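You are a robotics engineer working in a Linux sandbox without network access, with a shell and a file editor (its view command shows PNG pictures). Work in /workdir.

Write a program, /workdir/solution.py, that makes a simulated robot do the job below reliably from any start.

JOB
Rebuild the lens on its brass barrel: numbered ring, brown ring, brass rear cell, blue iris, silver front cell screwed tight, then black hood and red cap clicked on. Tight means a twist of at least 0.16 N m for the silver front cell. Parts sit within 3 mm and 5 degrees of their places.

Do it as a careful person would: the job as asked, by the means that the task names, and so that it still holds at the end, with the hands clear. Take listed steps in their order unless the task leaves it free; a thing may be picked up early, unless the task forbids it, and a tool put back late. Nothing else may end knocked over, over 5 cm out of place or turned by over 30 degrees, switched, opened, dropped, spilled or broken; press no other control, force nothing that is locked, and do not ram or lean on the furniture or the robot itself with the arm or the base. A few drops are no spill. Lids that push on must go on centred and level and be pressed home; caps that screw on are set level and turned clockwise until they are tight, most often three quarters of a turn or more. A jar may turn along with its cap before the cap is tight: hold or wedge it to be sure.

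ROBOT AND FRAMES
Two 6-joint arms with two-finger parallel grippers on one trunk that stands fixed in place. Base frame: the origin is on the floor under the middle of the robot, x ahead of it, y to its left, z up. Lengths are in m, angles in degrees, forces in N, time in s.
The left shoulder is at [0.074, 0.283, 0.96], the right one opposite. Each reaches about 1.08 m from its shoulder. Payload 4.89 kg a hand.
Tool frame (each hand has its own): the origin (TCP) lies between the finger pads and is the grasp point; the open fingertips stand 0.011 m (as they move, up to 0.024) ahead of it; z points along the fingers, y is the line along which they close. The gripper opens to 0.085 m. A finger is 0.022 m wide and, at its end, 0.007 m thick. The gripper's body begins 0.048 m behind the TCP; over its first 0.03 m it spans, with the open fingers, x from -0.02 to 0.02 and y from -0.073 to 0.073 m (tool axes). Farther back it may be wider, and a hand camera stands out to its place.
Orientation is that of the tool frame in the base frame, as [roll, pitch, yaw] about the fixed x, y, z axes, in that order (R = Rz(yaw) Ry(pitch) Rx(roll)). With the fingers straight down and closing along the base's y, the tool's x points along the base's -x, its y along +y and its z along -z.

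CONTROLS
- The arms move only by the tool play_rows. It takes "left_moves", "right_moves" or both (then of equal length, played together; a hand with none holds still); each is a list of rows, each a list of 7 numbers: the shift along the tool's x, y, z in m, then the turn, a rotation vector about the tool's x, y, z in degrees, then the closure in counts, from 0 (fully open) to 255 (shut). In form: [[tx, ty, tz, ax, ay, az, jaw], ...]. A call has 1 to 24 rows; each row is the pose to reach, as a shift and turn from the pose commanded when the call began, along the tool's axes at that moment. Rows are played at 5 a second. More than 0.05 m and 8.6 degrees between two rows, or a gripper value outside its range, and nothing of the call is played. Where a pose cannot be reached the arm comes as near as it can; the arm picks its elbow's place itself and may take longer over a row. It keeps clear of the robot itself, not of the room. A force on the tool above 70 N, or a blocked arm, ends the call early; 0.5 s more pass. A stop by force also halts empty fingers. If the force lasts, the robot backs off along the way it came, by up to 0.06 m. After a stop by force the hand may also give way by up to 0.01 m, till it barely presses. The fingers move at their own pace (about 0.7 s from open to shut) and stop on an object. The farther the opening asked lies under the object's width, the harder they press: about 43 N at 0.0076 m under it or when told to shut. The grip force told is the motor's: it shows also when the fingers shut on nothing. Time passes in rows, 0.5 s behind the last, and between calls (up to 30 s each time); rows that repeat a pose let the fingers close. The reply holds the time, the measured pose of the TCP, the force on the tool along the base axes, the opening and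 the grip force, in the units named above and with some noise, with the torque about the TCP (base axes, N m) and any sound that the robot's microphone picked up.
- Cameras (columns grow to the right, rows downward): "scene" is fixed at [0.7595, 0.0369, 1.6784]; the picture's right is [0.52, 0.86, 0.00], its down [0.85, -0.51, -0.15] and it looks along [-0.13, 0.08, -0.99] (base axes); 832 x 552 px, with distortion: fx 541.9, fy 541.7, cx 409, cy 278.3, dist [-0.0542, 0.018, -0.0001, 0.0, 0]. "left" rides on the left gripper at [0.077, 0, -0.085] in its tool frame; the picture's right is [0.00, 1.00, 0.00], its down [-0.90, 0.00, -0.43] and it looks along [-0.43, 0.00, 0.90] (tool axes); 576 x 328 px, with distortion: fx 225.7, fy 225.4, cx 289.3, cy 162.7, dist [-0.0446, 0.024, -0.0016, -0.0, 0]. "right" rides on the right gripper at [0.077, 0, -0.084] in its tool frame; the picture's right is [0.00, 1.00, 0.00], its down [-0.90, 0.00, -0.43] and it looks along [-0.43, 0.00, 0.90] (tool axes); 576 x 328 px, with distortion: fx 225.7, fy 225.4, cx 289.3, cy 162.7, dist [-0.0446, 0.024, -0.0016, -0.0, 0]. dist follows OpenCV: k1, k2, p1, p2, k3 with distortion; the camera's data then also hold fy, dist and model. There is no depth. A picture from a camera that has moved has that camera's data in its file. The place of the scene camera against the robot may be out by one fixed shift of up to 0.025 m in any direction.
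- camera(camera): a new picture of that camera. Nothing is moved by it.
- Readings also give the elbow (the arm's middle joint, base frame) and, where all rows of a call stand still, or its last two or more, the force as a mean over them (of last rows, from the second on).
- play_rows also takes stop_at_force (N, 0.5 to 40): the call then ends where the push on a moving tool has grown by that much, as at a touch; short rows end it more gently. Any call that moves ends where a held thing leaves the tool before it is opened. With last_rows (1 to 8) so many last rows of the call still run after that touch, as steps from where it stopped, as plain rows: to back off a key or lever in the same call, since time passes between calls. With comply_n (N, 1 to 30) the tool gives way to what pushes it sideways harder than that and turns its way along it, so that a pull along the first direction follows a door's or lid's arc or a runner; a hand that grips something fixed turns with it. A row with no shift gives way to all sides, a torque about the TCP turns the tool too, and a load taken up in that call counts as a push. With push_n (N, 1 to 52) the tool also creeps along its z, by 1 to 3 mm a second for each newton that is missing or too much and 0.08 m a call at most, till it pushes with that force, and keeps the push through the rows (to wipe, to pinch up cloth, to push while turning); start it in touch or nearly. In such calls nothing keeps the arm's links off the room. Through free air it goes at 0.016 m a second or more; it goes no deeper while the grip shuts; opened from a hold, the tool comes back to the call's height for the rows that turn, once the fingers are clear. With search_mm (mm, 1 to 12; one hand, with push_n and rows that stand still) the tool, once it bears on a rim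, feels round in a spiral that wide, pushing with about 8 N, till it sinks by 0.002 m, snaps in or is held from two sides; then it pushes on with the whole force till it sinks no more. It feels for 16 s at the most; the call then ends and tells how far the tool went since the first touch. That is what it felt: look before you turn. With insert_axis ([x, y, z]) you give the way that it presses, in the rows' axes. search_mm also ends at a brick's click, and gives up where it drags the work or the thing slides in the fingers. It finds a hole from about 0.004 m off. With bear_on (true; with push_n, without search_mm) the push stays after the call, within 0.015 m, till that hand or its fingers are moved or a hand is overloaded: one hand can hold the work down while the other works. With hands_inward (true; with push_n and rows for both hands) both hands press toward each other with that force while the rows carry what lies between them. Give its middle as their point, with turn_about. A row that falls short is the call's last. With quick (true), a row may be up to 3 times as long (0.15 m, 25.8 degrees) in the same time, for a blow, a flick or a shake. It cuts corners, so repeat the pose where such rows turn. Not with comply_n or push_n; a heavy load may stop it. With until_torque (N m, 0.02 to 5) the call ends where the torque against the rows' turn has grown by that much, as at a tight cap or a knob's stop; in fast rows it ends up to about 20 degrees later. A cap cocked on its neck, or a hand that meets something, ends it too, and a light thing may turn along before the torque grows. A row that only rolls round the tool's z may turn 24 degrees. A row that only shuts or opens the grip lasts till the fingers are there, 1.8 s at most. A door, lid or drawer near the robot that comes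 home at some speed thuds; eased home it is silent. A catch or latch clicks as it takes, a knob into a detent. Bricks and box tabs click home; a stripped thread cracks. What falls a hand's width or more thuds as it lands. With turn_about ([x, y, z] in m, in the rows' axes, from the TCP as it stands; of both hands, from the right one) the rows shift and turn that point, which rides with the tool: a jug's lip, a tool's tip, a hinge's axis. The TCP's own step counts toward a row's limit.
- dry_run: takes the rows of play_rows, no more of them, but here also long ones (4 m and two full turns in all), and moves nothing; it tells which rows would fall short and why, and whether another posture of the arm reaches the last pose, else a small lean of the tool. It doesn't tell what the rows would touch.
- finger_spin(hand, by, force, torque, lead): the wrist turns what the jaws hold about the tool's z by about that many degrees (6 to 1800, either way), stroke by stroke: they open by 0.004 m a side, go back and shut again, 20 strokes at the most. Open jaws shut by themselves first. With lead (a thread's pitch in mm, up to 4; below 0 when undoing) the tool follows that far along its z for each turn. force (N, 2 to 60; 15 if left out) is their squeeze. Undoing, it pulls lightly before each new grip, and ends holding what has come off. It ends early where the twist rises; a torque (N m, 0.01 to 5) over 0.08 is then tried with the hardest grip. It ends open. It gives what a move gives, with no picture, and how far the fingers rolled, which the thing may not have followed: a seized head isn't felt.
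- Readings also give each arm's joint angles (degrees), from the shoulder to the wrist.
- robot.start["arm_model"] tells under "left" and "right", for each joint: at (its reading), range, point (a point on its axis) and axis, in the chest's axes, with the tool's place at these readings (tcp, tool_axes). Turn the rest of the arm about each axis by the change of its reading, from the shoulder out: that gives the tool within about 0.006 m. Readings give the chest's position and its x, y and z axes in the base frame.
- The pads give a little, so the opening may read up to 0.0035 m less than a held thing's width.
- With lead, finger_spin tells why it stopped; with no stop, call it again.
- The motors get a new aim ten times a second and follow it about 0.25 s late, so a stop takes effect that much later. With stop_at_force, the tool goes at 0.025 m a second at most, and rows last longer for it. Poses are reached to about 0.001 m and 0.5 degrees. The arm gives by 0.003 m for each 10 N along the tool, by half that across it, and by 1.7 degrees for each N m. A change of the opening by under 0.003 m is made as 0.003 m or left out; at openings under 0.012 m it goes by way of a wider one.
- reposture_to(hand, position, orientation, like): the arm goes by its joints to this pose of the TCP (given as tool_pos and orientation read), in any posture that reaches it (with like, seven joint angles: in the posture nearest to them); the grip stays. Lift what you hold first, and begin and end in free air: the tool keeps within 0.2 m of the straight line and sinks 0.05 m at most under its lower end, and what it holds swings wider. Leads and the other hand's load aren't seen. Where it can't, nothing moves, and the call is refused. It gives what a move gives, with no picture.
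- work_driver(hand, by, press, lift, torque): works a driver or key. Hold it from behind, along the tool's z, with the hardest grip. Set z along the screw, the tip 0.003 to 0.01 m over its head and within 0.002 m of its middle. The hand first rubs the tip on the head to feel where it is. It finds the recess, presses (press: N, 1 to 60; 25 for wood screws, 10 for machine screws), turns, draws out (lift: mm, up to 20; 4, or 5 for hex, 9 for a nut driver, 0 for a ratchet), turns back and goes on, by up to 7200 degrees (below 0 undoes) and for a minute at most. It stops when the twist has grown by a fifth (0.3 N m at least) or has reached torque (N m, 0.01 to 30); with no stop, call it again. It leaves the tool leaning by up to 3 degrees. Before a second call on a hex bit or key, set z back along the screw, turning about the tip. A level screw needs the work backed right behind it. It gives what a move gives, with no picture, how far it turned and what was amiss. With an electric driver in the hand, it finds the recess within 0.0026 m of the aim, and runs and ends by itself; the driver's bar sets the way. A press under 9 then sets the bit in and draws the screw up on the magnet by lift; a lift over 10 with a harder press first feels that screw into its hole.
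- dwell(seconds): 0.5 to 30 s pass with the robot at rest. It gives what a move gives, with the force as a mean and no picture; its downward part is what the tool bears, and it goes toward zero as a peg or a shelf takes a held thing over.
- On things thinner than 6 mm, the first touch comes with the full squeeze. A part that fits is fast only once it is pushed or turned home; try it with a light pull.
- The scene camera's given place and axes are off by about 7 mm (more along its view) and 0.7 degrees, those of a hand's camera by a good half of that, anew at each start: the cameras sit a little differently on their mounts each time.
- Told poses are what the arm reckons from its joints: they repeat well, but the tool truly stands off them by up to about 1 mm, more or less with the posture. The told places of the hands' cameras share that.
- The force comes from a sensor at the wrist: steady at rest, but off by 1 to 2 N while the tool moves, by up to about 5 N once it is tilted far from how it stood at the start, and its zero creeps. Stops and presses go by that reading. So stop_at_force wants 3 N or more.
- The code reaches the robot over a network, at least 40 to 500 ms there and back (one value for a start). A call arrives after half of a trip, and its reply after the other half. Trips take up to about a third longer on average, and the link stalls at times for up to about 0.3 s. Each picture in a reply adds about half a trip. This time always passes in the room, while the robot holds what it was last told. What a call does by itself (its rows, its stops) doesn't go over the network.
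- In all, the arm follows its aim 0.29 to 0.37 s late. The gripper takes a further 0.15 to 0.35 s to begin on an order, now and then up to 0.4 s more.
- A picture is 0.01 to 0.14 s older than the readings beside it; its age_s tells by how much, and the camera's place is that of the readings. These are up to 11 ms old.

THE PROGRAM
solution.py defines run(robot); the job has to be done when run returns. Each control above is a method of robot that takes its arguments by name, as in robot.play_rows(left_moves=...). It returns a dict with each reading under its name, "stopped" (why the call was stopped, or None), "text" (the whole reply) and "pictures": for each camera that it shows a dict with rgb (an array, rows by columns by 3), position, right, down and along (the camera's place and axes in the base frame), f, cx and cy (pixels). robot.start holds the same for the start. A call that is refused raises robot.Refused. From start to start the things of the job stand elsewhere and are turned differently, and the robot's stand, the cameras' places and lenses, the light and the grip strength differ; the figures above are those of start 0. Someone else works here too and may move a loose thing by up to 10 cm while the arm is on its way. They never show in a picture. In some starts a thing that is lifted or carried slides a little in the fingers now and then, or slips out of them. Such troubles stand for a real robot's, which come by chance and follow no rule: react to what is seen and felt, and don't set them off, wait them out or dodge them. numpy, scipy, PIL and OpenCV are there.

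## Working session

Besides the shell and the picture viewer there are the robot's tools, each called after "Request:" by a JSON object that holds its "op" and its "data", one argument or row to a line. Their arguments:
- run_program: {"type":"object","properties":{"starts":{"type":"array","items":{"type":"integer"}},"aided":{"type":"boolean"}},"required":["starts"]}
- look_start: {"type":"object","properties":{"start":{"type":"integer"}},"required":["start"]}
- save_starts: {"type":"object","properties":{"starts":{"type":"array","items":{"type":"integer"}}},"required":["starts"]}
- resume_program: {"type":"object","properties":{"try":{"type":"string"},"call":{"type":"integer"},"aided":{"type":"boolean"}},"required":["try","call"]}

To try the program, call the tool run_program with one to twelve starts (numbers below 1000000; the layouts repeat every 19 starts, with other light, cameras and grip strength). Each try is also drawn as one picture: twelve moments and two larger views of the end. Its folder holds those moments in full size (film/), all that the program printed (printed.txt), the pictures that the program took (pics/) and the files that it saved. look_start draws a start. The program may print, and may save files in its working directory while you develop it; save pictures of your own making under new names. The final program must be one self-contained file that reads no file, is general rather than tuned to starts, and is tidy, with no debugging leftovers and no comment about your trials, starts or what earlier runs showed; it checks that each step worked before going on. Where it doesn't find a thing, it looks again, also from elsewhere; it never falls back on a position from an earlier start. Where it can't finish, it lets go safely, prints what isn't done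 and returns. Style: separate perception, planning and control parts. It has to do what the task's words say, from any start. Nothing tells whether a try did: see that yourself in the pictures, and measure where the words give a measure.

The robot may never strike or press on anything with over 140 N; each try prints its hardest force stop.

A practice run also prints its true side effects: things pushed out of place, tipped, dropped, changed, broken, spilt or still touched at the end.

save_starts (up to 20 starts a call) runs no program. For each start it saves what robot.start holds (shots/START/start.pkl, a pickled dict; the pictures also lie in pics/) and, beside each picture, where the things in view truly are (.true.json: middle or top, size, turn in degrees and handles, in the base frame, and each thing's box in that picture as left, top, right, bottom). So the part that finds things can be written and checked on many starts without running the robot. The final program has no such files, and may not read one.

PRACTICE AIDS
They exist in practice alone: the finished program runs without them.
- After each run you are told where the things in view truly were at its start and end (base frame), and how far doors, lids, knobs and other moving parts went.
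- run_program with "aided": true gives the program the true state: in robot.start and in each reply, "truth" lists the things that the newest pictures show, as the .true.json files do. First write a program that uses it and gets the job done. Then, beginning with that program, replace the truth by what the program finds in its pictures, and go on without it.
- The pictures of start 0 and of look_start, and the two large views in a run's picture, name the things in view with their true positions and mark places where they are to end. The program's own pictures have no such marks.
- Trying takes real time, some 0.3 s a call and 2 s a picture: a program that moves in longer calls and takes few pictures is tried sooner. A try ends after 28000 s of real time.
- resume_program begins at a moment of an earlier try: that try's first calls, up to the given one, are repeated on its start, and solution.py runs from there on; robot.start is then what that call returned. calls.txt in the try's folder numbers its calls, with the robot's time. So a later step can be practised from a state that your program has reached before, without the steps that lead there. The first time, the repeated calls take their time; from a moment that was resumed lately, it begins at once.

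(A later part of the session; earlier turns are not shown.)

```bash
cd /workdir && cat src/b2_fallen.py src/c_planning.py
```

```text
# ---------------------------------------------------------------------------
# Perception of a part that may rest in any way
# ---------------------------------------------------------------------------

GRAIN = 0.2 * MM
ANY_WAY = [(0, 0), (180, 0), *product((15, 30, 150, 165), range(0, 360, 20)), *product([90], range(0, 360, 8))]


@lru_cache(maxsize=None)
def section_mask(shape):
    """The inside of a shape's section, in rows (height) and columns (radius) of one grain."""
    mask = np.zeros((200, 200), np.uint8)
    cv2.fillPoly(mask, [np.round(np.array(shape.section) * MM / GRAIN + [0, 1]).astype(np.int32)], 1)
    return cv2.erode(mask, np.ones((3, 3), np.uint8)).astype(bool)


def unhidden(shape, points, eye):
    """Which points of a shape show from `eye`, all in the shape's own frame."""
    rays = (eye - points) / np.linalg.norm(eye - points, axis=1, keepdims=True)
    x, y, z = np.moveaxis(points[:, None] + rays[:, None] * np.arange(1, 2.2 * shape.radius / MM)[:, None] * MM, -1, 0)
    rows, columns = (np.clip(np.round(value / GRAIN), 0, 199).astype(int) for value in (z + GRAIN, np.hypot(x, y)))
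    return ~section_mask(shape)[rows, columns].any(1)


def shown_edges(shape, eye):
    """The corners and flanks that show from `eye`, as the two ends (2, n, 3) of short pieces."""
    angles = np.radians(np.arange(0, 361, 10))
    lines = [circle(radius * MM, height * MM, angles) for radius, height in dict.fromkeys(shape.section) if radius]
    for (radius, low), (upper_radius, high) in zip(shape.section, shape.section[1:]):
        if radius == upper_radius and high > low and radius * MM < np.hypot(*eye[:2]):
            flanks = np.arctan2(eye[1], eye[0]) + np.arccos(radius * MM / np.hypot(*eye[:2])) * np.array([-1, 1])
            lines += [circle(radius * MM, np.linspace(low, high, 8) * MM, flank) for flank in flanks]
    pieces = np.concatenate([[line[:-1], line[1:]] for line in lines], 1)
    return pieces[:, unhidden(shape, pieces[0], eye) & unhidden(shape, pieces[1], eye)]


def shown_faces(shape, eye):
    """Points on the faces that show from `eye`, and the area that each covers there (negative in the window)."""
    angles = np.radians(np.arange(0, 360, 15))
    points, areas = [], []
    for start, end in zip(np.array(shape.section[:-1]) * MM, np.array(shape.section[1:]) * MM):
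        (outward, upward), count = end - start, int(np.linalg.norm(end - start) / (5 * MM)) + 1
        for radius, height in np.linspace(start, end, 2 * count + 1)[1::2]:
            points.append(circle(radius, height, angles))
            facing = circle(upward, -outward, angles) @ eye / np.linalg.norm(eye)
            in_window = outward < 0 and height > shape.height - MM and radius < shape.window * MM
            areas.append(facing.clip(0) * radius * angles[1] / count * (-1 if in_window else 1))
    points, areas = np.concatenate(points), np.concatenate(areas)
    shown = unhidden(shape, points, eye) & (areas != 0)
    return points[shown], areas[shown]


class Evidence:
    """What a view says for and against a shape resting in some way."""

    def __init__(self, view, shape):
        self.view, self.shape = view, shape
        self.edges, self.crests = edge_field(view.log), edge_field(view.log, 3)
        self.colour = cv2.GaussianBlur(shape.colour.fits(view.tone - view.wood).astype(np.float32), (0, 0), 0.7)

    def eye(self, placing):
        """The camera's place in the shape's own frame."""
        return (self.view.position - placing.foot(self.shape)) @ placing.axes

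    def project(self, placing, points):
        return self.view.project(placing.foot(self.shape) + points @ placing.axes.T)

    def scores(self, placing, edges, slides):
        """How well edges and colours agree with the placing, with its picture moved by each of `slides`."""
        radius, eye = self.shape.radius, self.eye(placing)
        ends = self.project(placing, shown_edges(self.shape, eye))
        pixels, along = ends.mean(0) + slides[:, None], (ends[1] - ends[0]) @ [1, 1j]
        agreement = -((remap(edges.real, pixels) + 1j * remap(edges.imag, pixels)) * np.exp(-2j * np.angle(along))).real
        lengths = np.abs(along) * np.linalg.norm(eye) / self.view.focal[0]
        points, areas = shown_faces(self.shape, eye)
        coloured = remap(self.colour, self.project(placing, points) + slides[:, None])
        return (agreement - 0.3) @ lengths / (2 * np.pi * radius) + (coloured - 0.5) @ areas / (np.pi * radius ** 2)

    def rough_scores(self, placing, shifts):
        middle = placing.middle(self.shape)
        return self.scores(placing, self.edges, self.view.project(middle + shifts) - self.view.project(middle))

    def fine_score(self, placing):
        return self.scores(placing, self.crests, np.array(list(product((-0.6, 0, 0.6), repeat=2)))).max()


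def refine_placing(evidence, placing):
    """Lay the edges of a placing on those of the views."""
    pieces = [shown_edges(seen.shape, seen.eye(placing)) for seen in evidence]

    def moved(x):
        return Placing(placing.spot + [x[0], x[1], 0], placing.lean + x[2], placing.yaw + x[3])

    def curves(x):
        return [seen.project(moved(x), ends) for seen, ends in zip(evidence, pieces)]

    spread = [2 * MM, 2 * MM, 5 * placing.propped, 5]
    x, _ = fit_curves([seen.view for seen in evidence], curves, np.zeros(1, bool), spread, reaches=(2, 1.5))
    return moved(x)


def find_placing(views, shape, spot, span, ways=ANY_WAY):
    """How a shape rests within `span` of a spot, in one of the ways (lean, yaw), or None if it is not there."""
    evidence = [Evidence(view, shape) for view in views]
    shifts = level_grid(span, 1.5 * MM).reshape(-1, 3)
    shifts = shifts[np.linalg.norm(shifts, axis=1) <= span]
    rough = {}
    for lean, yaw in ways:
        if lean <= 90 or not shape.reversible:
            scores = np.mean([seen.rough_scores(Placing(spot, lean, yaw), shifts) for seen in evidence], 0)
            rough.setdefault(lean, []).append((scores.max(), Placing(spot + shifts[scores.argmax()], lean, yaw)))
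    rated = []
    for options in rough.values():
        for _, placing in sorted(options, key=lambda option: -option[0])[:1 + len(options) // 12]:
            placing = refine_placing(evidence, placing)
            score = np.mean([seen.fine_score(placing) for seen in evidence]) - 0.05 * placing.propped
            rated.append((score, placing if placing.propped else placing.settled))
    score, placing = max(rated, key=lambda option: option[0])
    return placing if score > 0.15 else None
# ---------------------------------------------------------------------------
# Planning
# ---------------------------------------------------------------------------

WIDEST = 85 * MM
GRIP_MARGIN = 13 * MM
FINGER_HALF_WIDTH = 11 * MM
TILTS = range(-50, 41, 5)  # beyond these the wrist or the camera would meet the bench


@dataclass(frozen=True)
class Pose:
    """A tool pose.  At yaw 0 the camera is on the robot's side; tilt swings the tips away from it."""
    position: np.ndarray
    yaw: float = 0.0
    tilt: float = 0.0

    @cached_property
    def axes(self):
        return Rotation.from_euler("yz", [180 - self.tilt, self.yaw], degrees=True).as_matrix()

    def moved(self, shift):
        return replace(self, position=self.position + shift)

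    def turned(self, angle):
        return replace(self, yaw=self.yaw + angle)

    def toward(self, other, share):
        return Pose(*(a + (b - a) * share for a, b in zip((self.position, self.yaw, self.tilt),
                                                          (other.position, other.yaw, other.tilt))))

    def place(self, points):
        """Tool-frame points in the base frame."""
        return self.position + points @ self.axes.T


class Reach:
    """What an arm can reach, from the lengths of its links."""

    def __init__(self, model, chest_position, chest_axes):
        points = np.array(chest_position) + np.array(model["point"] + [model["tcp"]]) @ np.array(chest_axes)
        axes = np.array(model["axis"]) @ np.array(chest_axes)
        links = np.diff(points[[1, 3, 4]], axis=0)
        self.base = points[0]
        self.stretch = np.linalg.norm(np.cross(links, axes[1]), axis=1).sum()
        self.wrist, self.tool = np.abs(axes[[5, 6]] @ (points[7] - points[5]))
        self.offset = (points[6] - points[0]) @ axes[1]
        self.roll_limit = min(np.abs(model["range"][6])) - 8

    def heading(self, pose):
        """The direction of the arm's plane."""
        x, y, _ = pose.position - self.tool * pose.axes[:, 2] - self.base
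        return np.degrees(np.arctan2(y, x) - np.arcsin(np.clip(self.offset / np.hypot(x, y), -1, 1)))

    def wrist_joints(self, pose):
        """The middles of the wrist's joints, from the hand to the forearm."""
        heading = np.radians(self.heading(pose))
        side = np.array([-np.sin(heading), np.cos(heading), 0])
        forward = np.cross(pose.axes[:, 2], side)
        outer = pose.position - self.tool * pose.axes[:, 2]
        inner = outer - self.wrist * forward / np.linalg.norm(forward)
        return np.array([outer, inner, inner - self.offset * side])

    def spare(self, pose):
        """How much farther the elbow could stretch."""
        return self.stretch - np.linalg.norm(self.wrist_joints(pose)[2] - self.base)

    def allows(self, pose, spare=8 * MM):
        outer, inner, _ = self.wrist_joints(pose)
        roll = np.degrees(np.arccos(np.clip(pose.axes[:, 0] @ (inner - outer) / self.wrist, -1, 1)))
        return roll <= self.roll_limit and self.spare(pose) >= spare

    def unwound(self, pose):
        """The same pose, with its yaw within half a turn of the arm's plane."""
        return pose.turned(-360 * round((pose.yaw - self.heading(pose)) / 360))

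    def facing(self, position):
        """Fingers straight down at a position, with the wrist in the middle of its range."""
        return Pose(position, self.heading(Pose(position)))

    def drawn_in(self, pose):
        """The pose, moved toward the shoulder as far as is needed to reach it."""
        inward = (self.base - pose.position) * [1, 1, 0]
        poses = (pose.moved(inward * share) for share in np.arange(0, 0.6, 0.002))
        return next((near for near in poses if self.spare(near) >= 4 * MM), pose)


def tips_ahead(opening):
    """How far the fingertips stand ahead of the TCP."""
    return np.interp(opening / MM, [0, 11, 25, 38, 52, 62, 72, 85],
                     [23.8, 24.2, 23.9, 22.8, 20.5, 18.4, 15.4, 11.0]) * MM


def finger_points(opening, side):
    """Points on the outside of one finger, in the tool frame."""
    half, tip = opening / 2, tips_ahead(opening)
    sections = [(0.011, half, tip), (0.011, half + 0.008, tip), (0.011, half + 0.015, tip - 0.022),
                (0.014, half + 0.022, tip - 0.04), (0.02, half + 0.034, -0.045), (0.02, half, -0.045)]
    return np.array([(x * k, y * side, z) for x, y, z in sections for k in (-1, 0, 1)])


@lru_cache(maxsize=32)
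def hand_points(opening):
    """Points on the hand and its camera, in the tool frame."""
    camera = [(x, y, z) for x, z in ((0.055, -0.08), (0.1, -0.068)) for y in (-0.025, 0, 0.025)]
    body = [circle(0.042, z, np.radians(np.arange(0, 360, 45))) for z in (-0.06, -0.1, -0.14, -0.18)]
    return np.vstack([finger_points(opening, 1), finger_points(opening, -1), camera, *body])


def raised(pose, opening, floor):
    """The pose at the height where the hand's lowest point is at `floor`."""
    return pose.moved(UP * (floor - pose.place(hand_points(opening))[:, 2].min()))


def clearance(points, posts):
    """The least gap between points and upright posts, given as rows of x, y, radius and top."""
    beside = np.linalg.norm(points[:, None, :2] - posts[:, :2], axis=2) - posts[:, 2]
    return np.maximum(beside, points[:, None, 2] - posts[:, 3]).min()


@lru_cache(maxsize=None)
def best_hold(shape, above, lean, tilts):
    """Where in the tool frame a part's middle lies best between the pads.

    The part leans by `lean` against the tool.  With the part on the bench and
    the tool at any of `tilts`, the fingertips stay `above` the bench.
    """
    tip = tips_ahead(2 * shape.radius)
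    x, z = (grid.reshape(-1, 1) * MM for grid in np.meshgrid(np.arange(-15, 15.5), np.arange(-15, 15, 0.25)))
    line = np.linspace(-0.5, 0.5, 15) * shape.height
    inside = np.minimum(FINGER_HALF_WIDTH - np.abs(x + line * sind(lean)), line * cosd(lean) - z)
    merit = inside.clip(0, 6 * MM).mean(1, keepdims=True) - 0.01 * np.hypot(x, z)
    for tilt in tilts:
        corner = shape.middle_height(lean + tilt) + x * sind(tilt) + z * cosd(tilt) - FINGER_HALF_WIDTH * abs(sind(tilt))
        merit[corner < above - 0.1 * MM] = -np.inf
    best = np.argmax(merit)
    return np.array([x[best, 0], 0, tip + z[best, 0]])


def quarter_turns(lean):
    """Tilts for taking and for putting down that bring a part a quarter turn nearer to upright.

    A part that lay on its side tips over the last bit by itself.
    """
    for tilt in TILTS:
        end = int(np.clip(tilt - 90 * np.sign(lean), TILTS[0], TILTS[-1]))
        if abs(end - tilt) >= (70 if abs(lean) == 90 else 90):
            yield tilt, end


def no_turns(_lean):
    return zip(TILTS, TILTS)


@dataclass(frozen=True)
class Grasp:
    """How an arm takes a part, how the part then sits in the hand, and the tilt for putting it down."""
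    side: str
    pose: Pose
    width: float
    hold: np.ndarray  # the part's middle
    axis: np.ndarray  # and its axis, in the tool frame
    end_tilt: float = 0
    cost: float = 0

    def pose_for(self, middle, yaw, tilt):
        """The tool pose that has the part's middle at a place."""
        pose = Pose(middle, yaw, tilt)
        return pose.moved(-pose.axes @ self.hold)


class Planner:
    """Chooses how to take a part and where to put it down, among known posts and seen clutter."""

    DETOUR = 4    # what one more putting down costs
    BLOCKED = 20  # what a pose costs where the hand would meet a post

    def __init__(self, part, reaches, fitters, posts, clutter, bench_z):
        self.part, self.shape = part, part.shape
        self.reaches, self.fitters = reaches, fitters
        self.posts, self.clutter, self.bench_z = posts, clutter, bench_z

    def cost(self, side, pose, width):
        """How awkward and crowded a pose is; infinite where it cannot be reached and lifted from."""
        reach = self.reaches[side]
        if not (reach.allows(pose) and reach.allows(pose.moved(UP * 40 * MM))):
            return np.inf
        housing = np.vstack([circle(0.05, -0.035, np.radians(np.arange(0, 360, 60))), -0.06 * UP])
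        points = np.vstack([pose.place(hand_points(width + GRIP_MARGIN)),
                            *(joint + housing for joint in reach.wrist_joints(pose))])
        heights = points[:, 2] - self.bench_z
        if heights.min() < 0:
            return np.inf
        seen = np.nan_to_num(self.clutter.at(points - np.outer(heights, UP)), nan=0.15)
        risk = np.where(heights < 45 * MM, 1 / (1 + heights / (20 * MM)), 0.15 * (heights < 0.15))
        gap = clearance(points, self.posts)
        return (4 * max(0, 1 - gap / (20 * MM)) + self.BLOCKED * (gap < 2 * MM) + 0.3 * seen @ risk
                + 0.01 * abs(pose.tilt) + 0.002 * abs(pose.yaw - reach.heading(pose)))

    def grasps(self, sides, placing, above, tilts_for, by_ends=False):
        """The reachable grasps with the pairs of tilts that tilts_for(lean) gives.

        The fingers close across the part's diameter, or else on the ends of a part that lies on its side.
        """
        gripped = self.shape
        if by_ends:
            gripped = replace(gripped, radius=gripped.height / 2, height=2 * gripped.radius)
            above = max(above, gripped.height - 20 * MM)
        for side, (lean, yaw) in product(sides, placing.variants()):
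            lean, yaw = (0, yaw + 90) if by_ends else (lean, yaw)
            for tilt, end in tilts_for(lean):
                hold = best_hold(gripped, above, lean - tilt, (tilt, end))
                pose = Pose(placing.middle(self.shape), yaw, tilt)
                pose = self.reaches[side].unwound(pose.moved(-pose.axes @ hold))
                cost = self.cost(side, pose, 2 * gripped.radius)
                if cost < np.inf:
                    yield Grasp(side, pose, 2 * gripped.radius, hold, placing.axes[:, 2] @ pose.axes, end, cost)

    def fitting_grasps(self, placing):
        """Grasps from which the part can go on the barrel."""
        if abs(placing.lean) > 45 or placing.propped:
            return []
        return list(self.grasps(self.fitters, placing, self.part.grip_above, lambda lean: [(0, 0)]))

    def turning_grasps(self, placing):
        return [] if placing.propped else list(self.grasps(self.reaches, placing, 2 * MM, quarter_turns))

    def shifting_grasps(self, placing):
        shifts = list(self.grasps(self.reaches, placing, 2 * MM, no_turns))
        if placing.on_side:
            shifts += self.grasps(self.reaches, placing, 2 * MM, no_turns, by_ends=True)
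        return [replace(grasp, cost=grasp.cost + self.DETOUR) for grasp in shifts]

    def free_spots(self, region, count=10):
        """Well spread spots of bare wood within the convex hull of `region`, the roomiest first."""
        hull = cv2.convexHull(region[:, :2].astype(np.float32))
        patch = circle(np.linspace(0, self.shape.radius + 12 * MM, 6)[:, None], 0.0,
                       np.radians(np.arange(0, 360, 15))).reshape(-1, 3)
        rated = []
        for x, y in product(*(np.arange(values.min(), values.max() + MM, 10 * MM) for values in region.T[:2])):
            spot = np.array([x, y, self.bench_z])
            gap = clearance(spot[None], self.posts) - self.shape.radius
            inside = cv2.pointPolygonTest(hull, (float(x), float(y)), True)
            taken = np.nan_to_num(self.clutter.at(spot + patch), nan=0.2).mean()
            if gap > 10 * MM and inside > -5 * MM and taken < 0.15:
                rated.append((min(gap, 60 * MM) + inside / 2 - taken, spot))
        spots = []
        for _, spot in sorted(rated, key=lambda option: -option[0]):
            if len(spots) < count and all(np.linalg.norm(spot - other) > 30 * MM for other in spots):
                spots.append(spot)
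        return spots

    def putting_down(self, grasp, spots):
        """The pose that puts the held part where it is best taken on from and how it then rests, or None."""
        outlooks, options = {}, []
        for (index, spot), yaw in product(enumerate(spots), YAWS):
            touching = Placing.along(spot, Pose(spot, yaw, grasp.end_tilt).axes @ grasp.axis)
            pose = self.reaches[grasp.side].unwound(grasp.pose_for(touching.middle(self.shape), yaw, grasp.end_tilt))
            cost = self.cost(grasp.side, pose, grasp.width)
            if cost < self.BLOCKED:
                placing = touching.settled
                key = index, yaw * placing.on_side
                if key not in outlooks:
                    later = self.fitting_grasps(placing) + self.turning_grasps(placing)
                    outlooks[key] = min((then.cost for then in later), default=2 * self.BLOCKED)
                way = np.linalg.norm(pose.position - grasp.pose.position)
                options.append((cost + outlooks[key] + 0.1 * index + 2 * way, pose, placing))
        return min(options, key=lambda option: option[0])[1:] if options else None
```

```bash
cd /workdir && cat src/d_control.py
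```

```text
# ---------------------------------------------------------------------------
# Control: one arm
# ---------------------------------------------------------------------------

ROW_TURN = 7.2
CALL_ROWS = 24
SHUT = 255


class Trouble(Exception):
    """A step did not work out."""


def jaw_for(opening):
    return int(np.clip(round((85.6 * MM - opening) / (0.3355 * MM)), 0, SHUT))


class Arm:
    """An arm with its gripper and camera."""

    def __init__(self, robot, side):
        start = robot.start
        self.robot, self.side, self.reply = robot, side, start
        self.reach = Reach(start["arm_model"][side], start["chest position"], start["chest axes"])
        self.aim = self.position, self.rotation  # the commanded pose, from which rows count
        self.jaw = 0
        self.lens = None          # the camera's told offset from the TCP, in its own axes
        self.mount = np.zeros(6)  # and how it truly sits
        self.barrel = None        # the barrel's foot as this arm measures it, if it reaches it

    def read(self, name):
        return np.array(self.reply[f"{self.side}_{name}"], float)

    @property
    def opening(self):
        return float(self.read("grip_width"))

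    @property
    def position(self):
        return self.read("tool_pos")

    @property
    def rotation(self):
        return Rotation.from_euler("xyz", self.read("orientation"), degrees=True)

    @property
    def pose(self):
        axes = self.rotation.as_matrix()
        return self.reach.unwound(Pose(self.position, np.degrees(np.arctan2(-axes[0, 1], axes[1, 1])),
                                       -np.degrees(np.arcsin(axes[2, 0]))))

    def look(self):
        """A view whose camera is placed by the tool's reading."""
        picture = self.robot.camera(camera=self.side)["pictures"][self.side]
        axes = np.column_stack([picture[key] for key in ("right", "down", "along")])
        if self.lens is None:
            self.lens = (picture["position"] - self.position) @ axes
        return View({**picture, "position": self.position + axes @ self.lens}, self.mount)

    def play(self, aims, **options):
        """Play positions and rotations as rows; gives why the call was stopped, or None."""
        origin, back = self.aim[0], self.aim[1].inv()
        rows = [[*back.apply(position - origin).tolist(), *(back * rotation).as_rotvec(degrees=True).tolist(), self.jaw]
                for position, rotation in aims]
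        try:
            self.reply = self.robot.play_rows(**{f"{self.side}_moves": rows}, **options)
        except self.robot.Refused as refusal:
            raise Trouble(f"a move was refused: {refusal}") from None
        stopped = self.reply["stopped"]
        self.aim = (self.position, self.rotation) if stopped else aims[-1]
        if "left the tool" in str(stopped):
            raise Trouble("it slipped out of the fingers")
        return stopped

    def stay(self, rows=2, **options):
        return self.play([self.aim] * rows, **options)

    def move(self, target, step=30 * MM, **options):
        """Go straight to a pose in rows of at most `step`; gives why it stopped, or None."""
        start = self.pose
        count = int(max(np.linalg.norm(target.position - start.position) / step,
                        (abs(target.yaw - start.yaw) + abs(target.tilt - start.tilt)) / ROW_TURN)) + 1
        poses = [self.reach.drawn_in(start.toward(target, k / count)) for k in range(1, count + 1)]
        aims = [(pose.position, Rotation.from_matrix(pose.axes)) for pose in poses + poses[-1:]]
        for rows in np.array_split(np.arange(len(aims)), -(-len(aims) // CALL_ROWS)):
            if self.play([aims[row] for row in rows], **options):
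                return self.reply["stopped"]
        return None

    def go(self, target, **options):
        """A move through free air, where the readings also tell how far the aim has drifted."""
        for _ in range(2):
            stopped = self.move(target, **options)
            if stopped:
                raise Trouble(stopped)
            position, rotation = self.aim
            drift = self.position - position
            share = 1 if np.linalg.norm(drift) > 1.2 * MM else 0.3
            twist = Rotation.from_rotvec(share * (self.rotation * rotation.inv()).as_rotvec())
            self.aim = position + share * drift, twist * rotation
            if share < 1:
                return

    def approach(self, target):
        self.go(target, step=5 * MM, stop_at_force=6)

    def meets(self, target, step=4 * MM):
        """Go gently toward a pose; tells whether something was met on the way."""
        return bool(self.move(target, step=step, stop_at_force=4))

    def touches(self, target):
        return self.meets(target, step=1.2 * MM)

    def rise(self, floor):
        """Go straight up to over `floor`, and set the tool upright."""
        above = raised(self.pose, self.opening, floor)
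        if above.position[2] > self.position[2] + 2 * MM:
            self.go(above)
        if abs(above.tilt) > 10:
            self.go(replace(self.pose, tilt=0))

    def travel(self, target, floor, opening=None):
        """Go over a pose, upright on the way and no lower than `floor`; set the opening meanwhile."""
        self.rise(floor)
        if opening is not None:
            self.jaw = jaw_for(opening)
        over = raised(target, self.opening if opening is None else opening, floor)
        if abs(over.tilt) > 10:
            self.go(replace(over, tilt=0))
        self.go(over)

    def open_to(self, opening):
        self.jaw = jaw_for(opening)
        self.stay()

    def holds(self, width):
        return self.jaw == SHUT and abs(self.opening - width) < 4 * MM

    def release(self):
        self.open_to(min(self.opening + GRIP_MARGIN, WIDEST))

    def over_barrel(self, height, opening):
        """The pose on the barrel's axis with the fingertips at a height over its foot."""
        return self.reach.facing(self.barrel + UP * (height + tips_ahead(opening)))

    def push(self, forces):
        """Press along the tool, harder and harder until it snaps, and ease off; tells whether it snapped."""
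        snapped = False
        for force in forces:
            stopped = self.stay(8, push_n=force)
            snapped = "snap" in str(self.reply.get("heard"))
            if snapped or stopped:
                break
        self.stay(8, push_n=2)
        self.aim = self.position, self.aim[1]
        return snapped


# ---------------------------------------------------------------------------
# Control: the job
# ---------------------------------------------------------------------------

BENCH_MIDDLE = np.array([0.75, 0.0, BENCH_Z])
TIGHT = 0.27  # N m, well over what the job asks
TRIES = 8


class Job:
    """The state of the work and its steps."""

    def __init__(self, robot):
        self.robot = robot
        self.arms = {side: Arm(robot, side) for side in ("left", "right")}
        self.arm = self.arms["left"]  # the one at work; the other is parked
        self.barrel = BENCH_MIDDLE
        self.stack = BARREL.height    # height of the barrel with what is on it
        self.scene_error = np.zeros(3)
        self.clutter = None           # what the scene camera showed at first, but for the parts
        self.places = {}              # how the parts on the bench were last seen or put down
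        self.known_bench = []         # all spots where something has stood
        self.bumps = []               # posts where the hand met something unseen
        self.grasp = None             # how the part in work is held, while it is
        self.on_barrel = False        # whether it is thought to be there
        self.disturbed = False        # whether it may have tipped or rolled
        self.setbacks = 0             # how often work on it has gone wrong

    @property
    def floor(self):
        """The height above which the hand may travel among the parts."""
        return self.barrel[2] + self.stack + 30 * MM

    @property
    def high_floor(self):
        """The height above which it also clears the jars and bottles."""
        return self.barrel[2] + 165 * MM

    # -- getting ready ------------------------------------------------------

    def park(self, arm):
        arm.rise(self.floor + 30 * MM)
        arm.go(arm.reach.facing(arm.reach.base + [0.45, 0, 0.12]), step=40 * MM)

    def use(self, arm):
        if self.arm is not arm:
            self.park(self.arm)
        self.arm = arm
        return arm

    def scene_view(self):
        self.park(self.arm)
        view = View(self.robot.camera(camera="scene")["pictures"]["scene"])
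        view.position = view.position - self.scene_error
        return view

    def find_barrel(self, scene):
        """Its rough place, by the scene camera or else by a sweep with a hand camera."""
        seen = None if self.setbacks % 2 else find_shape(scene, BARREL, BENCH_MIDDLE, 0.5)
        for shift in product((0, -0.15, 0.15), (0.07, -0.1)):
            if seen is None:
                hint = BENCH_MIDDLE + [*shift, 0]
                arm = self.use(self.arms["left"])
                arm.travel(arm.reach.facing(hint), self.high_floor + 50 * MM, WIDEST)
                seen = find_shape(arm.look(), BARREL, hint, 0.16)
        if seen is None:
            raise Trouble("the barrel was not found")
        return seen

    def survey(self):
        """Find the barrel and, roughly, the parts."""
        for arm in self.arms.values():
            self.park(arm)
        view = self.scene_view()
        self.barrel = self.find_barrel(view)
        for arm in sorted(self.arms.values(), key=lambda arm: arm.reach.spare(arm.reach.facing(self.barrel))):
            self.gauge(self.use(arm))
        if self.arm.barrel is None:
            raise Trouble("the barrel could not be measured")
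        seen = find_shape(view, BARREL, self.barrel, 60 * MM)
        if seen is not None:
            self.scene_error = seen - self.barrel
            view.position = view.position - self.scene_error
        self.clutter = Clutter(view)
        self.known_bench.append(self.barrel)
        for part in PARTS:
            seen = find_shape(view, part.shape, self.barrel, 0.45, not_at=self.barrel)
            if seen is not None:
                self.note(part, Placing(seen))

    def gauge(self, arm):
        """Measure the barrel's place and the camera's mount against each other."""
        arm.travel(arm.reach.facing(self.barrel), self.floor + 30 * MM, WIDEST)
        seen = find_shape(arm.look(), BARREL, self.barrel, 80 * MM, spread=(5 * MM,) * 3)
        if seen is None:
            return
        foot = np.array([*seen[:2], self.barrel[2]])
        views = []
        for height, side, turn in ((90, 50, 100), (15, 0, 100), (15, 0, -100), (90, -50, -100), (90, 0, 0), (15, 0, 0)):
            pose = arm.reach.facing(foot + UP * (self.stack + height * MM + tips_ahead(WIDEST)))
            pose = pose.turned(turn + 7 * self.setbacks)
            arm.go(pose.moved(pose.axes[:, 1] * side * MM))
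            views.append(arm.look())
        foot, mount, match = calibrate(views, foot)
        if match < 0.5:
            return
        if arm.reach.allows(arm.reach.facing(foot + UP * 0.15), spare=12 * MM):
            arm.barrel = foot
            top = self.feel_top(22 * MM, BARREL.height, 15 * MM)
            if top is None:
                raise Trouble("the barrel was not felt where it was seen")
            foot, mount, _ = calibrate(views, foot + UP * (top - BARREL.height))
            arm.barrel = foot
        self.barrel, arm.mount = foot, mount

    def feel_top(self, gap, height, leeway):
        """Lower the fingertips on the stack; gives where they bear, or None if not near `height`."""
        arm = self.arm
        arm.travel(arm.over_barrel(height, gap), arm.barrel[2] + max(height, self.stack) + leeway, gap)
        if arm.meets(arm.over_barrel(height + 4 * MM, gap), 2.5 * MM) or arm.touches(arm.over_barrel(height - leeway, gap)):
            return arm.position[2] - tips_ahead(arm.opening) - arm.barrel[2]
        return None

    # -- finding a part -----------------------------------------------------

    def note(self, part, placing):
        self.places[part] = placing
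        self.known_bench.append(placing.spot)
        self.clutter.without(part.shape, placing)

    def view_of(self, spot, turn=0, back=0.0):
        """A view of a spot from the arm that is best placed for it."""
        def unfitness(arm):
            spare = arm.reach.spare(arm.reach.facing(spot + UP * 70 * MM))
            return spare < 8 * MM or arm.barrel is None, spare < 8 * MM or arm is not self.arm, -spare

        arm = self.use(min(self.arms.values(), key=unfitness))
        known = min(np.linalg.norm(spot - other) for other in self.known_bench) < 70 * MM
        pose = arm.reach.facing(spot).turned(turn)
        arm.travel(pose.moved(pose.axes[:, 0] * back), self.floor + 20 * MM if known else self.high_floor, WIDEST)
        return arm.look()

    def glance(self, part):
        """Find an upright part near its last place; gives its placing or None, and a view."""
        spot = self.places[part].spot
        for _ in range(2):
            view = self.view_of(spot)
            seen = find_shape(view, part.shape, spot, 0.14, not_at=self.barrel)
            if seen is None or np.linalg.norm(seen - spot) < 30 * MM:
                break
            spot = seen
        return None if seen is None else Placing(seen), view

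    def search(self, part):
        """Find a part that may rest anywhere and in any way; gives its placing and a view."""
        known = self.places.get(part)
        stack = replace(BARREL, radius=26 * MM, height=self.stack)
        news = Clutter(self.scene_view()).without(stack, Placing(self.barrel)).news(
            self.clutter.view, part.shape, self.barrel, 0.45)
        spots = news[:1] + [known.spot] * bool(known) + news[1:]
        for spot in spots:
            views = [self.view_of(spot, turn + 17 * (self.setbacks % 3), 25 * MM) for turn in (100, -15, -130)]
            seen = find_placing(views, part.shape, spot, 25 * MM)
            if seen and known and seen.on_side and seen.axes[:, 2] @ known.axes[:, 2] < -0.7:
                seen = replace(seen, yaw=seen.yaw + 180)  # it still lies the way it was put down
            if seen:
                return seen, views[-1]
        self.on_barrel = True
        raise Trouble("it was not found on the bench")

    def locate(self, part):
        """Note how the part rests; gives what else is seen around it."""
        seen, view = self.glance(part) if part in self.places and not self.disturbed else (None, None)
        if not seen:
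            seen, view = self.search(part)
        self.note(part, seen)
        return Clutter(view).without(part.shape, seen)

    def look_again(self, part):
        """The part's placing from close by, or None if it has gone."""
        view, known = self.arm.look(), self.places[part]
        seen = None if known.lean else find_shape(view, part.shape, known.spot, 10 * MM)
        if seen is not None:
            return Placing(seen)
        return find_placing([view], part.shape, known.spot, 8 * MM, [(known.lean, known.yaw)])

    # -- taking a part and putting it down ----------------------------------

    def planner(self, part, clutter):
        x, y, z = self.barrel
        others = [(*placing.spot[:2], other.shape.radius, z + other.shape.height)
                  for other, placing in self.places.items() if other is not part]
        posts = np.array([(x, y, 28 * MM, z + self.stack), (x, y, 38 * MM, z + 12 * MM), *others, *self.bumps])
        return Planner(part, {side: arm.reach for side, arm in self.arms.items()},
                       [side for side, arm in self.arms.items() if arm.barrel is not None], posts, clutter, z)

    def ranked(self, grasps):
        return sorted(grasps, key=lambda grasp: grasp.cost + (grasp.side != self.arm.side))

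    def pick(self, part, grasp):
        """Grip the part on the bench, after a last look from close by."""
        arm, planned = self.use(self.arms[grasp.side]), self.places[part]
        arm.travel(grasp.pose, self.floor, grasp.width + GRIP_MARGIN)
        hover = UP * (35 + max(grasp.pose.tilt, 0)) * MM
        arm.approach(grasp.pose.moved(hover))
        seen = self.look_again(part)
        if not seen:
            raise Trouble("it is no longer where it was seen")
        middle = seen.middle(part.shape)
        pose = grasp.pose_for(middle, grasp.pose.yaw + (seen.yaw - planned.yaw) * seen.on_side, grasp.pose.tilt)
        if np.linalg.norm(seen.spot - planned.spot) > 2 * MM:
            arm.approach(pose.moved(hover))
        if arm.meets(pose, 3 * MM) and arm.position[2] > pose.position[2] + 2 * MM:
            tips = [arm.pose.place(finger_points(arm.opening, side))[:6].mean(0) for side in (1, -1)]
            self.bumps += [(x, y, 5 * MM, z) for x, y, z in tips]
            raise Trouble("a finger met something")
        arm.open_to(0)
        if not arm.holds(grasp.width):
            raise Trouble("the fingers did not close on it")
        self.places[part] = Placing(seen.spot)
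        self.grasp = replace(grasp, hold=arm.rotation.inv().apply(middle - arm.position) * [1, 0, 1])

    def put_down(self, part, pose, placing):
        """Carry the held part to a place on the bench and let go."""
        arm = self.arm
        arm.travel(pose, self.floor)
        if arm.meets(pose.moved(UP * 18 * MM)):
            self.bumps.append((*placing.spot[:2], part.shape.radius, arm.position[2]))
            raise Trouble("something is in the way of putting it down")
        arm.touches(pose.moved(UP * -15 * MM))
        arm.release()
        self.note(part, placing)
        self.grasp, self.disturbed = None, True

    def set_aside(self, part):
        """Put the held part down on a free spot, as it is."""
        planner = self.planner(part, self.clutter)
        goal = planner.putting_down(self.grasp, planner.free_spots(np.array(self.known_bench)))
        if not goal:
            raise Trouble("there is no free spot to put it down")
        self.put_down(part, *goal)

    def rearrange(self, part, clutter):
        """Turn the part a quarter turn toward upright, or shift it to where it is easier to take."""
        near, wide = self.planner(part, clutter), self.planner(part, self.clutter)
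        placing = self.places[part]
        spots = wide.free_spots(np.array(self.known_bench))
        for grasp in self.ranked(near.turning_grasps(placing) + near.shifting_grasps(placing))[:12]:
            goal = wide.putting_down(grasp, spots)
            if goal:
                self.pick(part, grasp)
                return self.put_down(part, *goal)
        raise Trouble("there is no way to take it and put it down")

    def take(self, part):
        """End with the part upright in the fingers of an arm that reaches the barrel."""
        for _ in range(6):
            clutter = self.locate(part)
            grasps = self.ranked(self.planner(part, clutter).fitting_grasps(self.places[part]))
            if grasps and grasps[0].cost < Planner.BLOCKED:
                return self.pick(part, grasps[0])
            self.rearrange(part, clutter)
        raise Trouble("it could not be brought upright within reach")

    def take_off(self, part):
        """If the part is on the barrel and comes off it easily, put it back on the bench."""
        arm = self.use(max((arm for arm in self.arms.values() if arm.barrel is not None),
                           key=lambda arm: arm.reach.spare(arm.over_barrel(0, 0))))
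        width, above = 2 * part.shape.radius, max(part.grip_above, 2.5 * MM)
        for height, opening in ((part.rest + above, width), (self.stack + 1.5 * MM, 0)):
            pose = arm.over_barrel(height, opening).turned(90 * (self.setbacks % 2))
            arm.travel(pose, self.floor + 30 * MM, WIDEST)
            arm.meets(pose)
            arm.open_to(0)
            if arm.holds(width) or (arm.opening > 1.5 * MM and not opening):
                if arm.move(arm.pose.moved(UP * 45 * MM), step=4 * MM, stop_at_force=15):
                    return arm.open_to(WIDEST)
                hold = UP * (tips_ahead(arm.opening) + above - part.shape.height / 2)
                self.grasp, self.on_barrel = Grasp(arm.side, pose, arm.opening, hold, -UP), False
                return self.set_aside(part)
            arm.open_to(WIDEST)
        self.on_barrel = False

    # -- fitting a part -----------------------------------------------------

    def held_foot(self, part):
        return self.arm.position + self.arm.rotation.apply(self.grasp.hold) - UP * part.shape.height / 2

    def check_hold(self, part):
        """See whether the part has slid along the fingers, and allow for that."""
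        arm = self.arm
        if not arm.holds(self.grasp.width):
            raise Trouble("it slipped out of the fingers")
        shift = find_slide(arm.look(), part.shape, self.held_foot(part))
        self.grasp = replace(self.grasp, hold=self.grasp.hold + arm.rotation.inv().apply(shift) * [1, 0, 1])

    def set_on(self, part):
        """Carry the held part over the barrel, lower it to where it rests and let go."""
        arm = self.arm
        upright = arm.reach.facing(arm.barrel)

        def with_foot_at(height):
            return self.grasp.pose_for(arm.barrel + UP * (height + part.shape.height / 2), upright.yaw, 0)

        def is_over(height):
            return self.held_foot(part)[2] > arm.barrel[2] + height

        for width in (3, 3, 6):
            arm.travel(upright, self.floor)
            self.check_hold(part)
            if not arm.meets(with_foot_at(self.stack + 8 * MM)):
                arm.touches(with_foot_at(part.rest - 4 * MM))
            if is_over(part.rest + 2.5 * MM):
                arm.stay(4, push_n=8, search_mm=width)
            if is_over(part.rest + 2.5 * MM):
                self.check_hold(part)
            if not is_over((part.rest + part.entry) / 2):
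                arm.release()
                self.grasp, self.on_barrel = None, True
                return
        raise Trouble("it does not go on")

    def tighten(self, grip_pose):
        """With the hardest grip, turn on by small steps; tells whether the twist has reached its mark."""
        arm = self.arm
        arm.release()
        arm.go(grip_pose)
        idle = arm.read("moment")[2]
        arm.open_to(0)
        for turned in np.arange(1.5, 46, 1.5):
            arm.move(grip_pose.turned(-turned))
            if arm.read("moment")[2] - idle >= TIGHT:
                return True
        return False

    def screw(self, part):
        """Turn the part clockwise, stroke by stroke; tells whether it came tight."""
        arm, width = self.arm, 2 * part.shape.radius
        middle = arm.over_barrel(part.rest + 5 * MM, width)
        if arm.opening < width + GRIP_MARGIN / 2:
            arm.travel(middle, self.floor, width + GRIP_MARGIN)
        arm.approach(replace(middle, yaw=arm.pose.yaw))
        for _ in range(10):
            arm.go(middle.turned(155))
            idle = arm.read("moment")[2]
            arm.open_to(width - 4.5 * MM)
            stiff = arm.move(middle.turned(-155), push_n=4, until_torque=0.1) or arm.read("moment")[2] - idle > 0.12
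            tight = stiff and self.tighten(middle)
            arm.open_to(width + GRIP_MARGIN)
            if tight:
                return True
        return False

    def click(self, part):
        """Press the part home; tells whether it was heard to snap."""
        arm = self.arm
        height, gap = part.ledge
        pose = arm.over_barrel(part.rest + height + 1.5 * MM, gap)
        arm.travel(pose, arm.barrel[2] + part.rest + part.shape.height + 8 * MM, gap + GRIP_MARGIN if gap else 0)
        arm.approach(pose)
        arm.open_to(0)
        snapped = arm.push((20, 30, 40, 52))
        if gap:
            arm.open_to(gap + GRIP_MARGIN)
        return snapped

    def fix(self, part):
        """Screw or press the part home if it needs that; tells whether it is then felt to be on its seat."""
        leeway = 1.5 * MM
        if part.fixing == "screw" and not self.screw(part):
            return False
        if part.fixing == "click" and not self.click(part):
            leeway = 0.5 * MM
        top = part.seat + part.shape.height
        felt = self.feel_top(part.feel_gap, top, 8 * MM)
        return felt is not None and top - 2 * MM < felt < top + leeway

    def fit(self, part):
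        """One attempt at a part, from where things stand."""
        if self.on_barrel:
            self.take_off(part)
        if not self.on_barrel:
            self.take(part)
            self.set_on(part)
        if not (self.fix(part) or self.fix(part)):
            raise Trouble("it does not come to its seat")
        self.stack = max(self.stack, part.seat + part.shape.height)
        self.places.pop(part, None)
        self.on_barrel, self.disturbed, self.bumps = False, False, []

    # -- the whole job ------------------------------------------------------

    def recover(self, part):
        """Leave the hand empty and clear; a part that it still holds is put down first."""
        self.disturbed = part is not None
        for _ in range(3):
            with suppress(Trouble):
                if self.grasp and self.arm.holds(self.grasp.width):
                    self.set_aside(part)
        self.grasp = None
        with suppress(Trouble):
            if self.arm.jaw == SHUT or self.arm.read("grasp_force") > 5:
                self.arm.release()
        with suppress(Trouble):
            self.arm.rise(self.floor)

    def attempt(self, part):
        """Fit a part, or survey the bench if there is none, again and again; tells whether it worked."""
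        for self.setbacks in range(TRIES):
            try:
                self.fit(part) if part else self.survey()
                return True
            except Trouble as trouble:
                print(f"{part.name if part else 'survey'}: {trouble}")
                self.recover(part)
        return False

    def run(self):
        """Gives the parts that could not be fitted."""
        left = list(PARTS)
        if self.attempt(None):
            while left and self.attempt(left[0]):
                left.pop(0)
        with suppress(Trouble):
            self.park(self.arm)
        return left


def run(robot):
    left = Job(robot).run()
    print("Not done: " + ", ".join(part.name for part in left) if left else "The lens is rebuilt.")
```

```bash
cd /workdir && cat build.sh; ls dev; ls; cat dev/inject.py; cat dev/lib.py; cat dev/t_fallen.py; cat dev/show.sh dev/srch.sh
```

```text
#!/bin/bash
# build.sh [dev]
cd /workdir
python3 - "$@" <<'P'
import sys
s="\n\n\n".join(open(f'src/{n}.py').read().strip('\n') for n in ('a_model','b_perception','b2_fallen','c_planning','d_control'))+"\n"
if sys.argv[1:]: s+=open('dev/wrap.py').read()+"".join(open(f).read() for f in sys.argv[2:])
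open('solution.py','w').write(s); compile(s,'solution.py','exec'); print(len(s.split('\n')),'lines')
P
base.py
exp_turn.py
fal.py
fit1.py
fit2.py
fit3.py
geo.py
inject.py
lib.py
mont.py
show.sh
srch.sh
stat1.py
t_crop.py
t_fallen.py
t_held.py
t_plan.py
t_rate.py
t_reach.py
t_spot.py
t_start.py
t_tone.py
t_turned.py
wrap.py
build.sh
dev
pics
runs
shots
solution.py
src
src_v1
start0

# stress test: let go of the carried part now and then
_RATE = 0.6
_ONLY = None
import zlib as _z
_state = dict(rng=None, plan=None, seen={})
_set_on = Job.set_on
def _so(self, part):
    st = _state
    if st['rng'] is None: st['rng'] = np.random.default_rng(_z.crc32(self.robot.start['pictures']['scene']['rgb'].tobytes()))
    k = st['seen'][part.name] = st['seen'].get(part.name, 0) + 1
    st['plan'] = None
    if k == 1 and (_ONLY is None or part.name in _ONLY) and st['rng'].random() < _RATE:
        st['plan'] = ['lift', 'carry', 'carry', 'end'][st['rng'].integers(4)]
    try: return _set_on(self, part)
    finally: st['plan'] = None
Job.set_on = _so
_play = Arm.play
def _pl(self, aims, **options):
    st = _state; shift = aims[-1][0] - self.aim[0]
    kind = 'lift' if shift[2] > 0.03 else 'carry' if np.hypot(*shift[:2]) > 0.03 else None
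    if kind and st['plan'] and kind == {'end': 'carry'}.get(st['plan'], st['plan']):
        k = len(aims) - int(st['rng'].integers(0, 3)) if st['plan'] == 'end' else int(st['rng'].integers(1, len(aims)))
        print('INJECT', st['plan'], k, len(aims)); st['plan'] = None
        _play(self, aims[:k], **options)
        self.jaw = jaw_for(self.opening + 4 * MM); _play(self, aims[k:k + 2] or aims[-1:])
        self.jaw = SHUT; self.stay()
        raise Trouble('it slipped out of the fingers (injected)')
    return _play(self, aims, **options)
Arm.play = _pl
import sys,json,pickle,time,glob; sys.path.insert(0,'/workdir/dev')
exec("\n".join(open(f'/workdir/src/{n}.py').read() for n in ('a_model','b_perception','b2_fallen','c_planning')))
from mont import *
np.set_printoptions(precision=2,suppress=True,linewidth=200)
NAMES=dict(zip([p.name for p in PARTS], ['numbered aperture ring','brown focus ring','brass rear cell','blue iris','silver front cell','short black hood','red slip cap']))
SHAPES={p.name:p.shape for p in PARTS}; SHAPES[BARREL.name]=BARREL
def load(run):
    L=pickle.load(open(f'/workdir/runs/{run}'+'/log.pkl','rb'))
    for p in L['pics']: p['pic']['rgb']=cv2.imdecode(p['pic']['rgb'],1)
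    return L
def tool(p):
    s=p['state']; h=p['cam']
    return np.array(s[h+'_tool_pos']), Rotation.from_euler('xyz',s[h+'_orientation'],degrees=True).as_matrix()
exec(open('/workdir/dev/lib.py').read())
exec(open("/workdir/dev/fal.py").read())
def cases(runs):
    for run in runs:
        L=load(run); groups={}
        for i,p in enumerate(L['pics']):
            n=p.get('note')
            if n and p['cam']!='scene': groups.setdefault((n['part'],n['lean'],tuple(n['spot'])),[]).append((i,p))
        for k,g in groups.items():
            n=g[0][1]['note']; t=[t for i,p in g for t in p['truth'] or [] if t['name']==NAMES[n['part']]]
            views=[]
            for i,p in g:
                pic=p['pic']; views.append(View(pic,n['mount']))
            yield run,g[0][0],n,(t[-1] if t else None),views,[p['pic']['rgb'] for i,p in g]
def draw(view,rgb,shape,pl,text='',size=200):
    cen=pl.middle(shape); c=view.project(cen); d=np.linalg.norm(view.position-cen); s=int(view.focal[0]*(shape.radius*1.4+0.008)/d)
    im=gam(cv2.resize(cv2.getRectSubPix(rgb,(2*s+1,2*s+1),tuple(map(float,c))),(size,size),interpolation=cv2.INTER_CUBIC)); im=np.ascontiguousarray(im)
    e=Evidence(view,shape); px=e.project(pl,shown_edges(shape,e.eye(pl)))[0]
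    for q in (px-c)*size/(2*s+1)+size/2-0.5: cv2.circle(im,tuple(int(round(v)) for v in q),1,(0,255,0),-1)
    return lab(im,text)
if __name__=='__main__':
    ims=[]; rng=np.random.default_rng(0)
    for run,i,n,t,views,rgbs in cases(['014_start0','014_start4','014_start9','014_start25']):
        if sys.argv[1:] and sys.argv[1] not in n['part']: continue
        sh=SHAPES[n['part']]; spot=np.array([*(t['centre'][:2] if t else n['spot'][:2]),n['spot'][2]])
        t0=time.time(); r=rate_placings(views[:3],sh,spot+[*rng.uniform(-0.01,0.01,2),0],0.025)
        sc,pl=r[0]; want=Placing(spot,n['lean'],n['yaw'])
        ang=lambda a,b: np.degrees(np.arccos(np.clip(a.axes[:,2]@b.axes[:,2],-1,1)))
        other=[s for s,p in r if ang(p,pl)>40]
        print(f"{run[9:]:3}{i:3} {n['part']:18} l{n['lean']:4} -> {sc:.2f} lean {pl.lean:.0f} off {ang(pl,want):4.0f} d {(pl.spot-spot)*1e3} {'T' if t else ' '} other {other[0] if other else np.nan:.2f} {time.time()-t0:.1f}s")
        ims+=[draw(v,g,sh,pl,f'{run[9:]} {i} {sc:.2f}',160) for v,g in list(zip(views,rgbs))[:3]]
    mont(ims,12,'/tmp/m.png')
#!/bin/bash
# show.sh RUN FROM TO : calls FROM..TO compactly
f=/workdir/runs/$1/log.txt; [ -f $f ] || f=/workdir/runs/$1/printed.txt
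awk -v a="$2" -v b="$3" '/^   #/{n=substr($1,2)+0} n>=a && n<=b' $f | grep -v -e plan_grasp -e look_at -e '[<>] locate' -e gap_to_seat -e ' camera ' | sed -e "s/{'stop_at_force': \([0-9]*\)}/sf\1/" -e 's/ (\(left\|right\) hand): the force on the tool changed.*//' -e 's/ (0\.[0-9]s)//' -e 's/, /,/g' -e 's/^ *//' -e 's/\[0.0,0.0,0.0\]//' | cut -c1-${4:-230}
#!/bin/bash
# srch.sh RUN PATTERN [N]: search-related lines for a part
grep -e '< news' -e '< find_placing' -e 'rated' -e '^[a-zA-Z]' -e '> pick' -e '> put_down' -e '> take_off' -e '> search' -e '< find_shape' -e 'camera' /workdir/runs/$1/log.txt | grep -v 'find_shape (brass barrel' | awk -v p="$2" 'index($0,p)&&/slipped|INJ|longer|seat|go on/{f=1} f' | sed -e 's/, /,/g' -e 's/ (0\.[0-9]s)//' -e 's/View,//' | awk '/camera/{printf "%s%s ", substr($3,1,1),$5; next}{print}' | head -${3:-30} | cut -c1-${4:-250}
```

```bash
cd /workdir && ls src; cat src/*dev* 2>/dev/null; cat dev/fal.py; ls runs 2>/dev/null | tail -30
```

```text
a_model.py
b2_fallen.py
b_perception.py
c_planning.py
d_control.py
# find_placing that also gives all rated options
_src=open('/workdir/src/b2_fallen.py').read()
exec(_src[_src.index('def find_placing'):].replace('def find_placing','def rate_placings').split('    score, placing = max(')[0]+'    return sorted(rated,key=lambda o:-o[0])\n')
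ang=lambda a,b: np.degrees(np.arccos(np.clip(a.axes[:,2]@b.axes[:,2],-1,1)))
006_start0
007_start0
010_start0
011_start0
012_start0
012_start4
012_start5
012_start9
013_start1
013_start10
013_start11
013_start16
013_start18
013_start2
013_start3
013_start4
013_start5
013_start6
013_start7
013_start8
014_start0
014_start25
014_start4
014_start9
015_start1
015_start16
015_start18
015_start21
015_start5
015_start9
```

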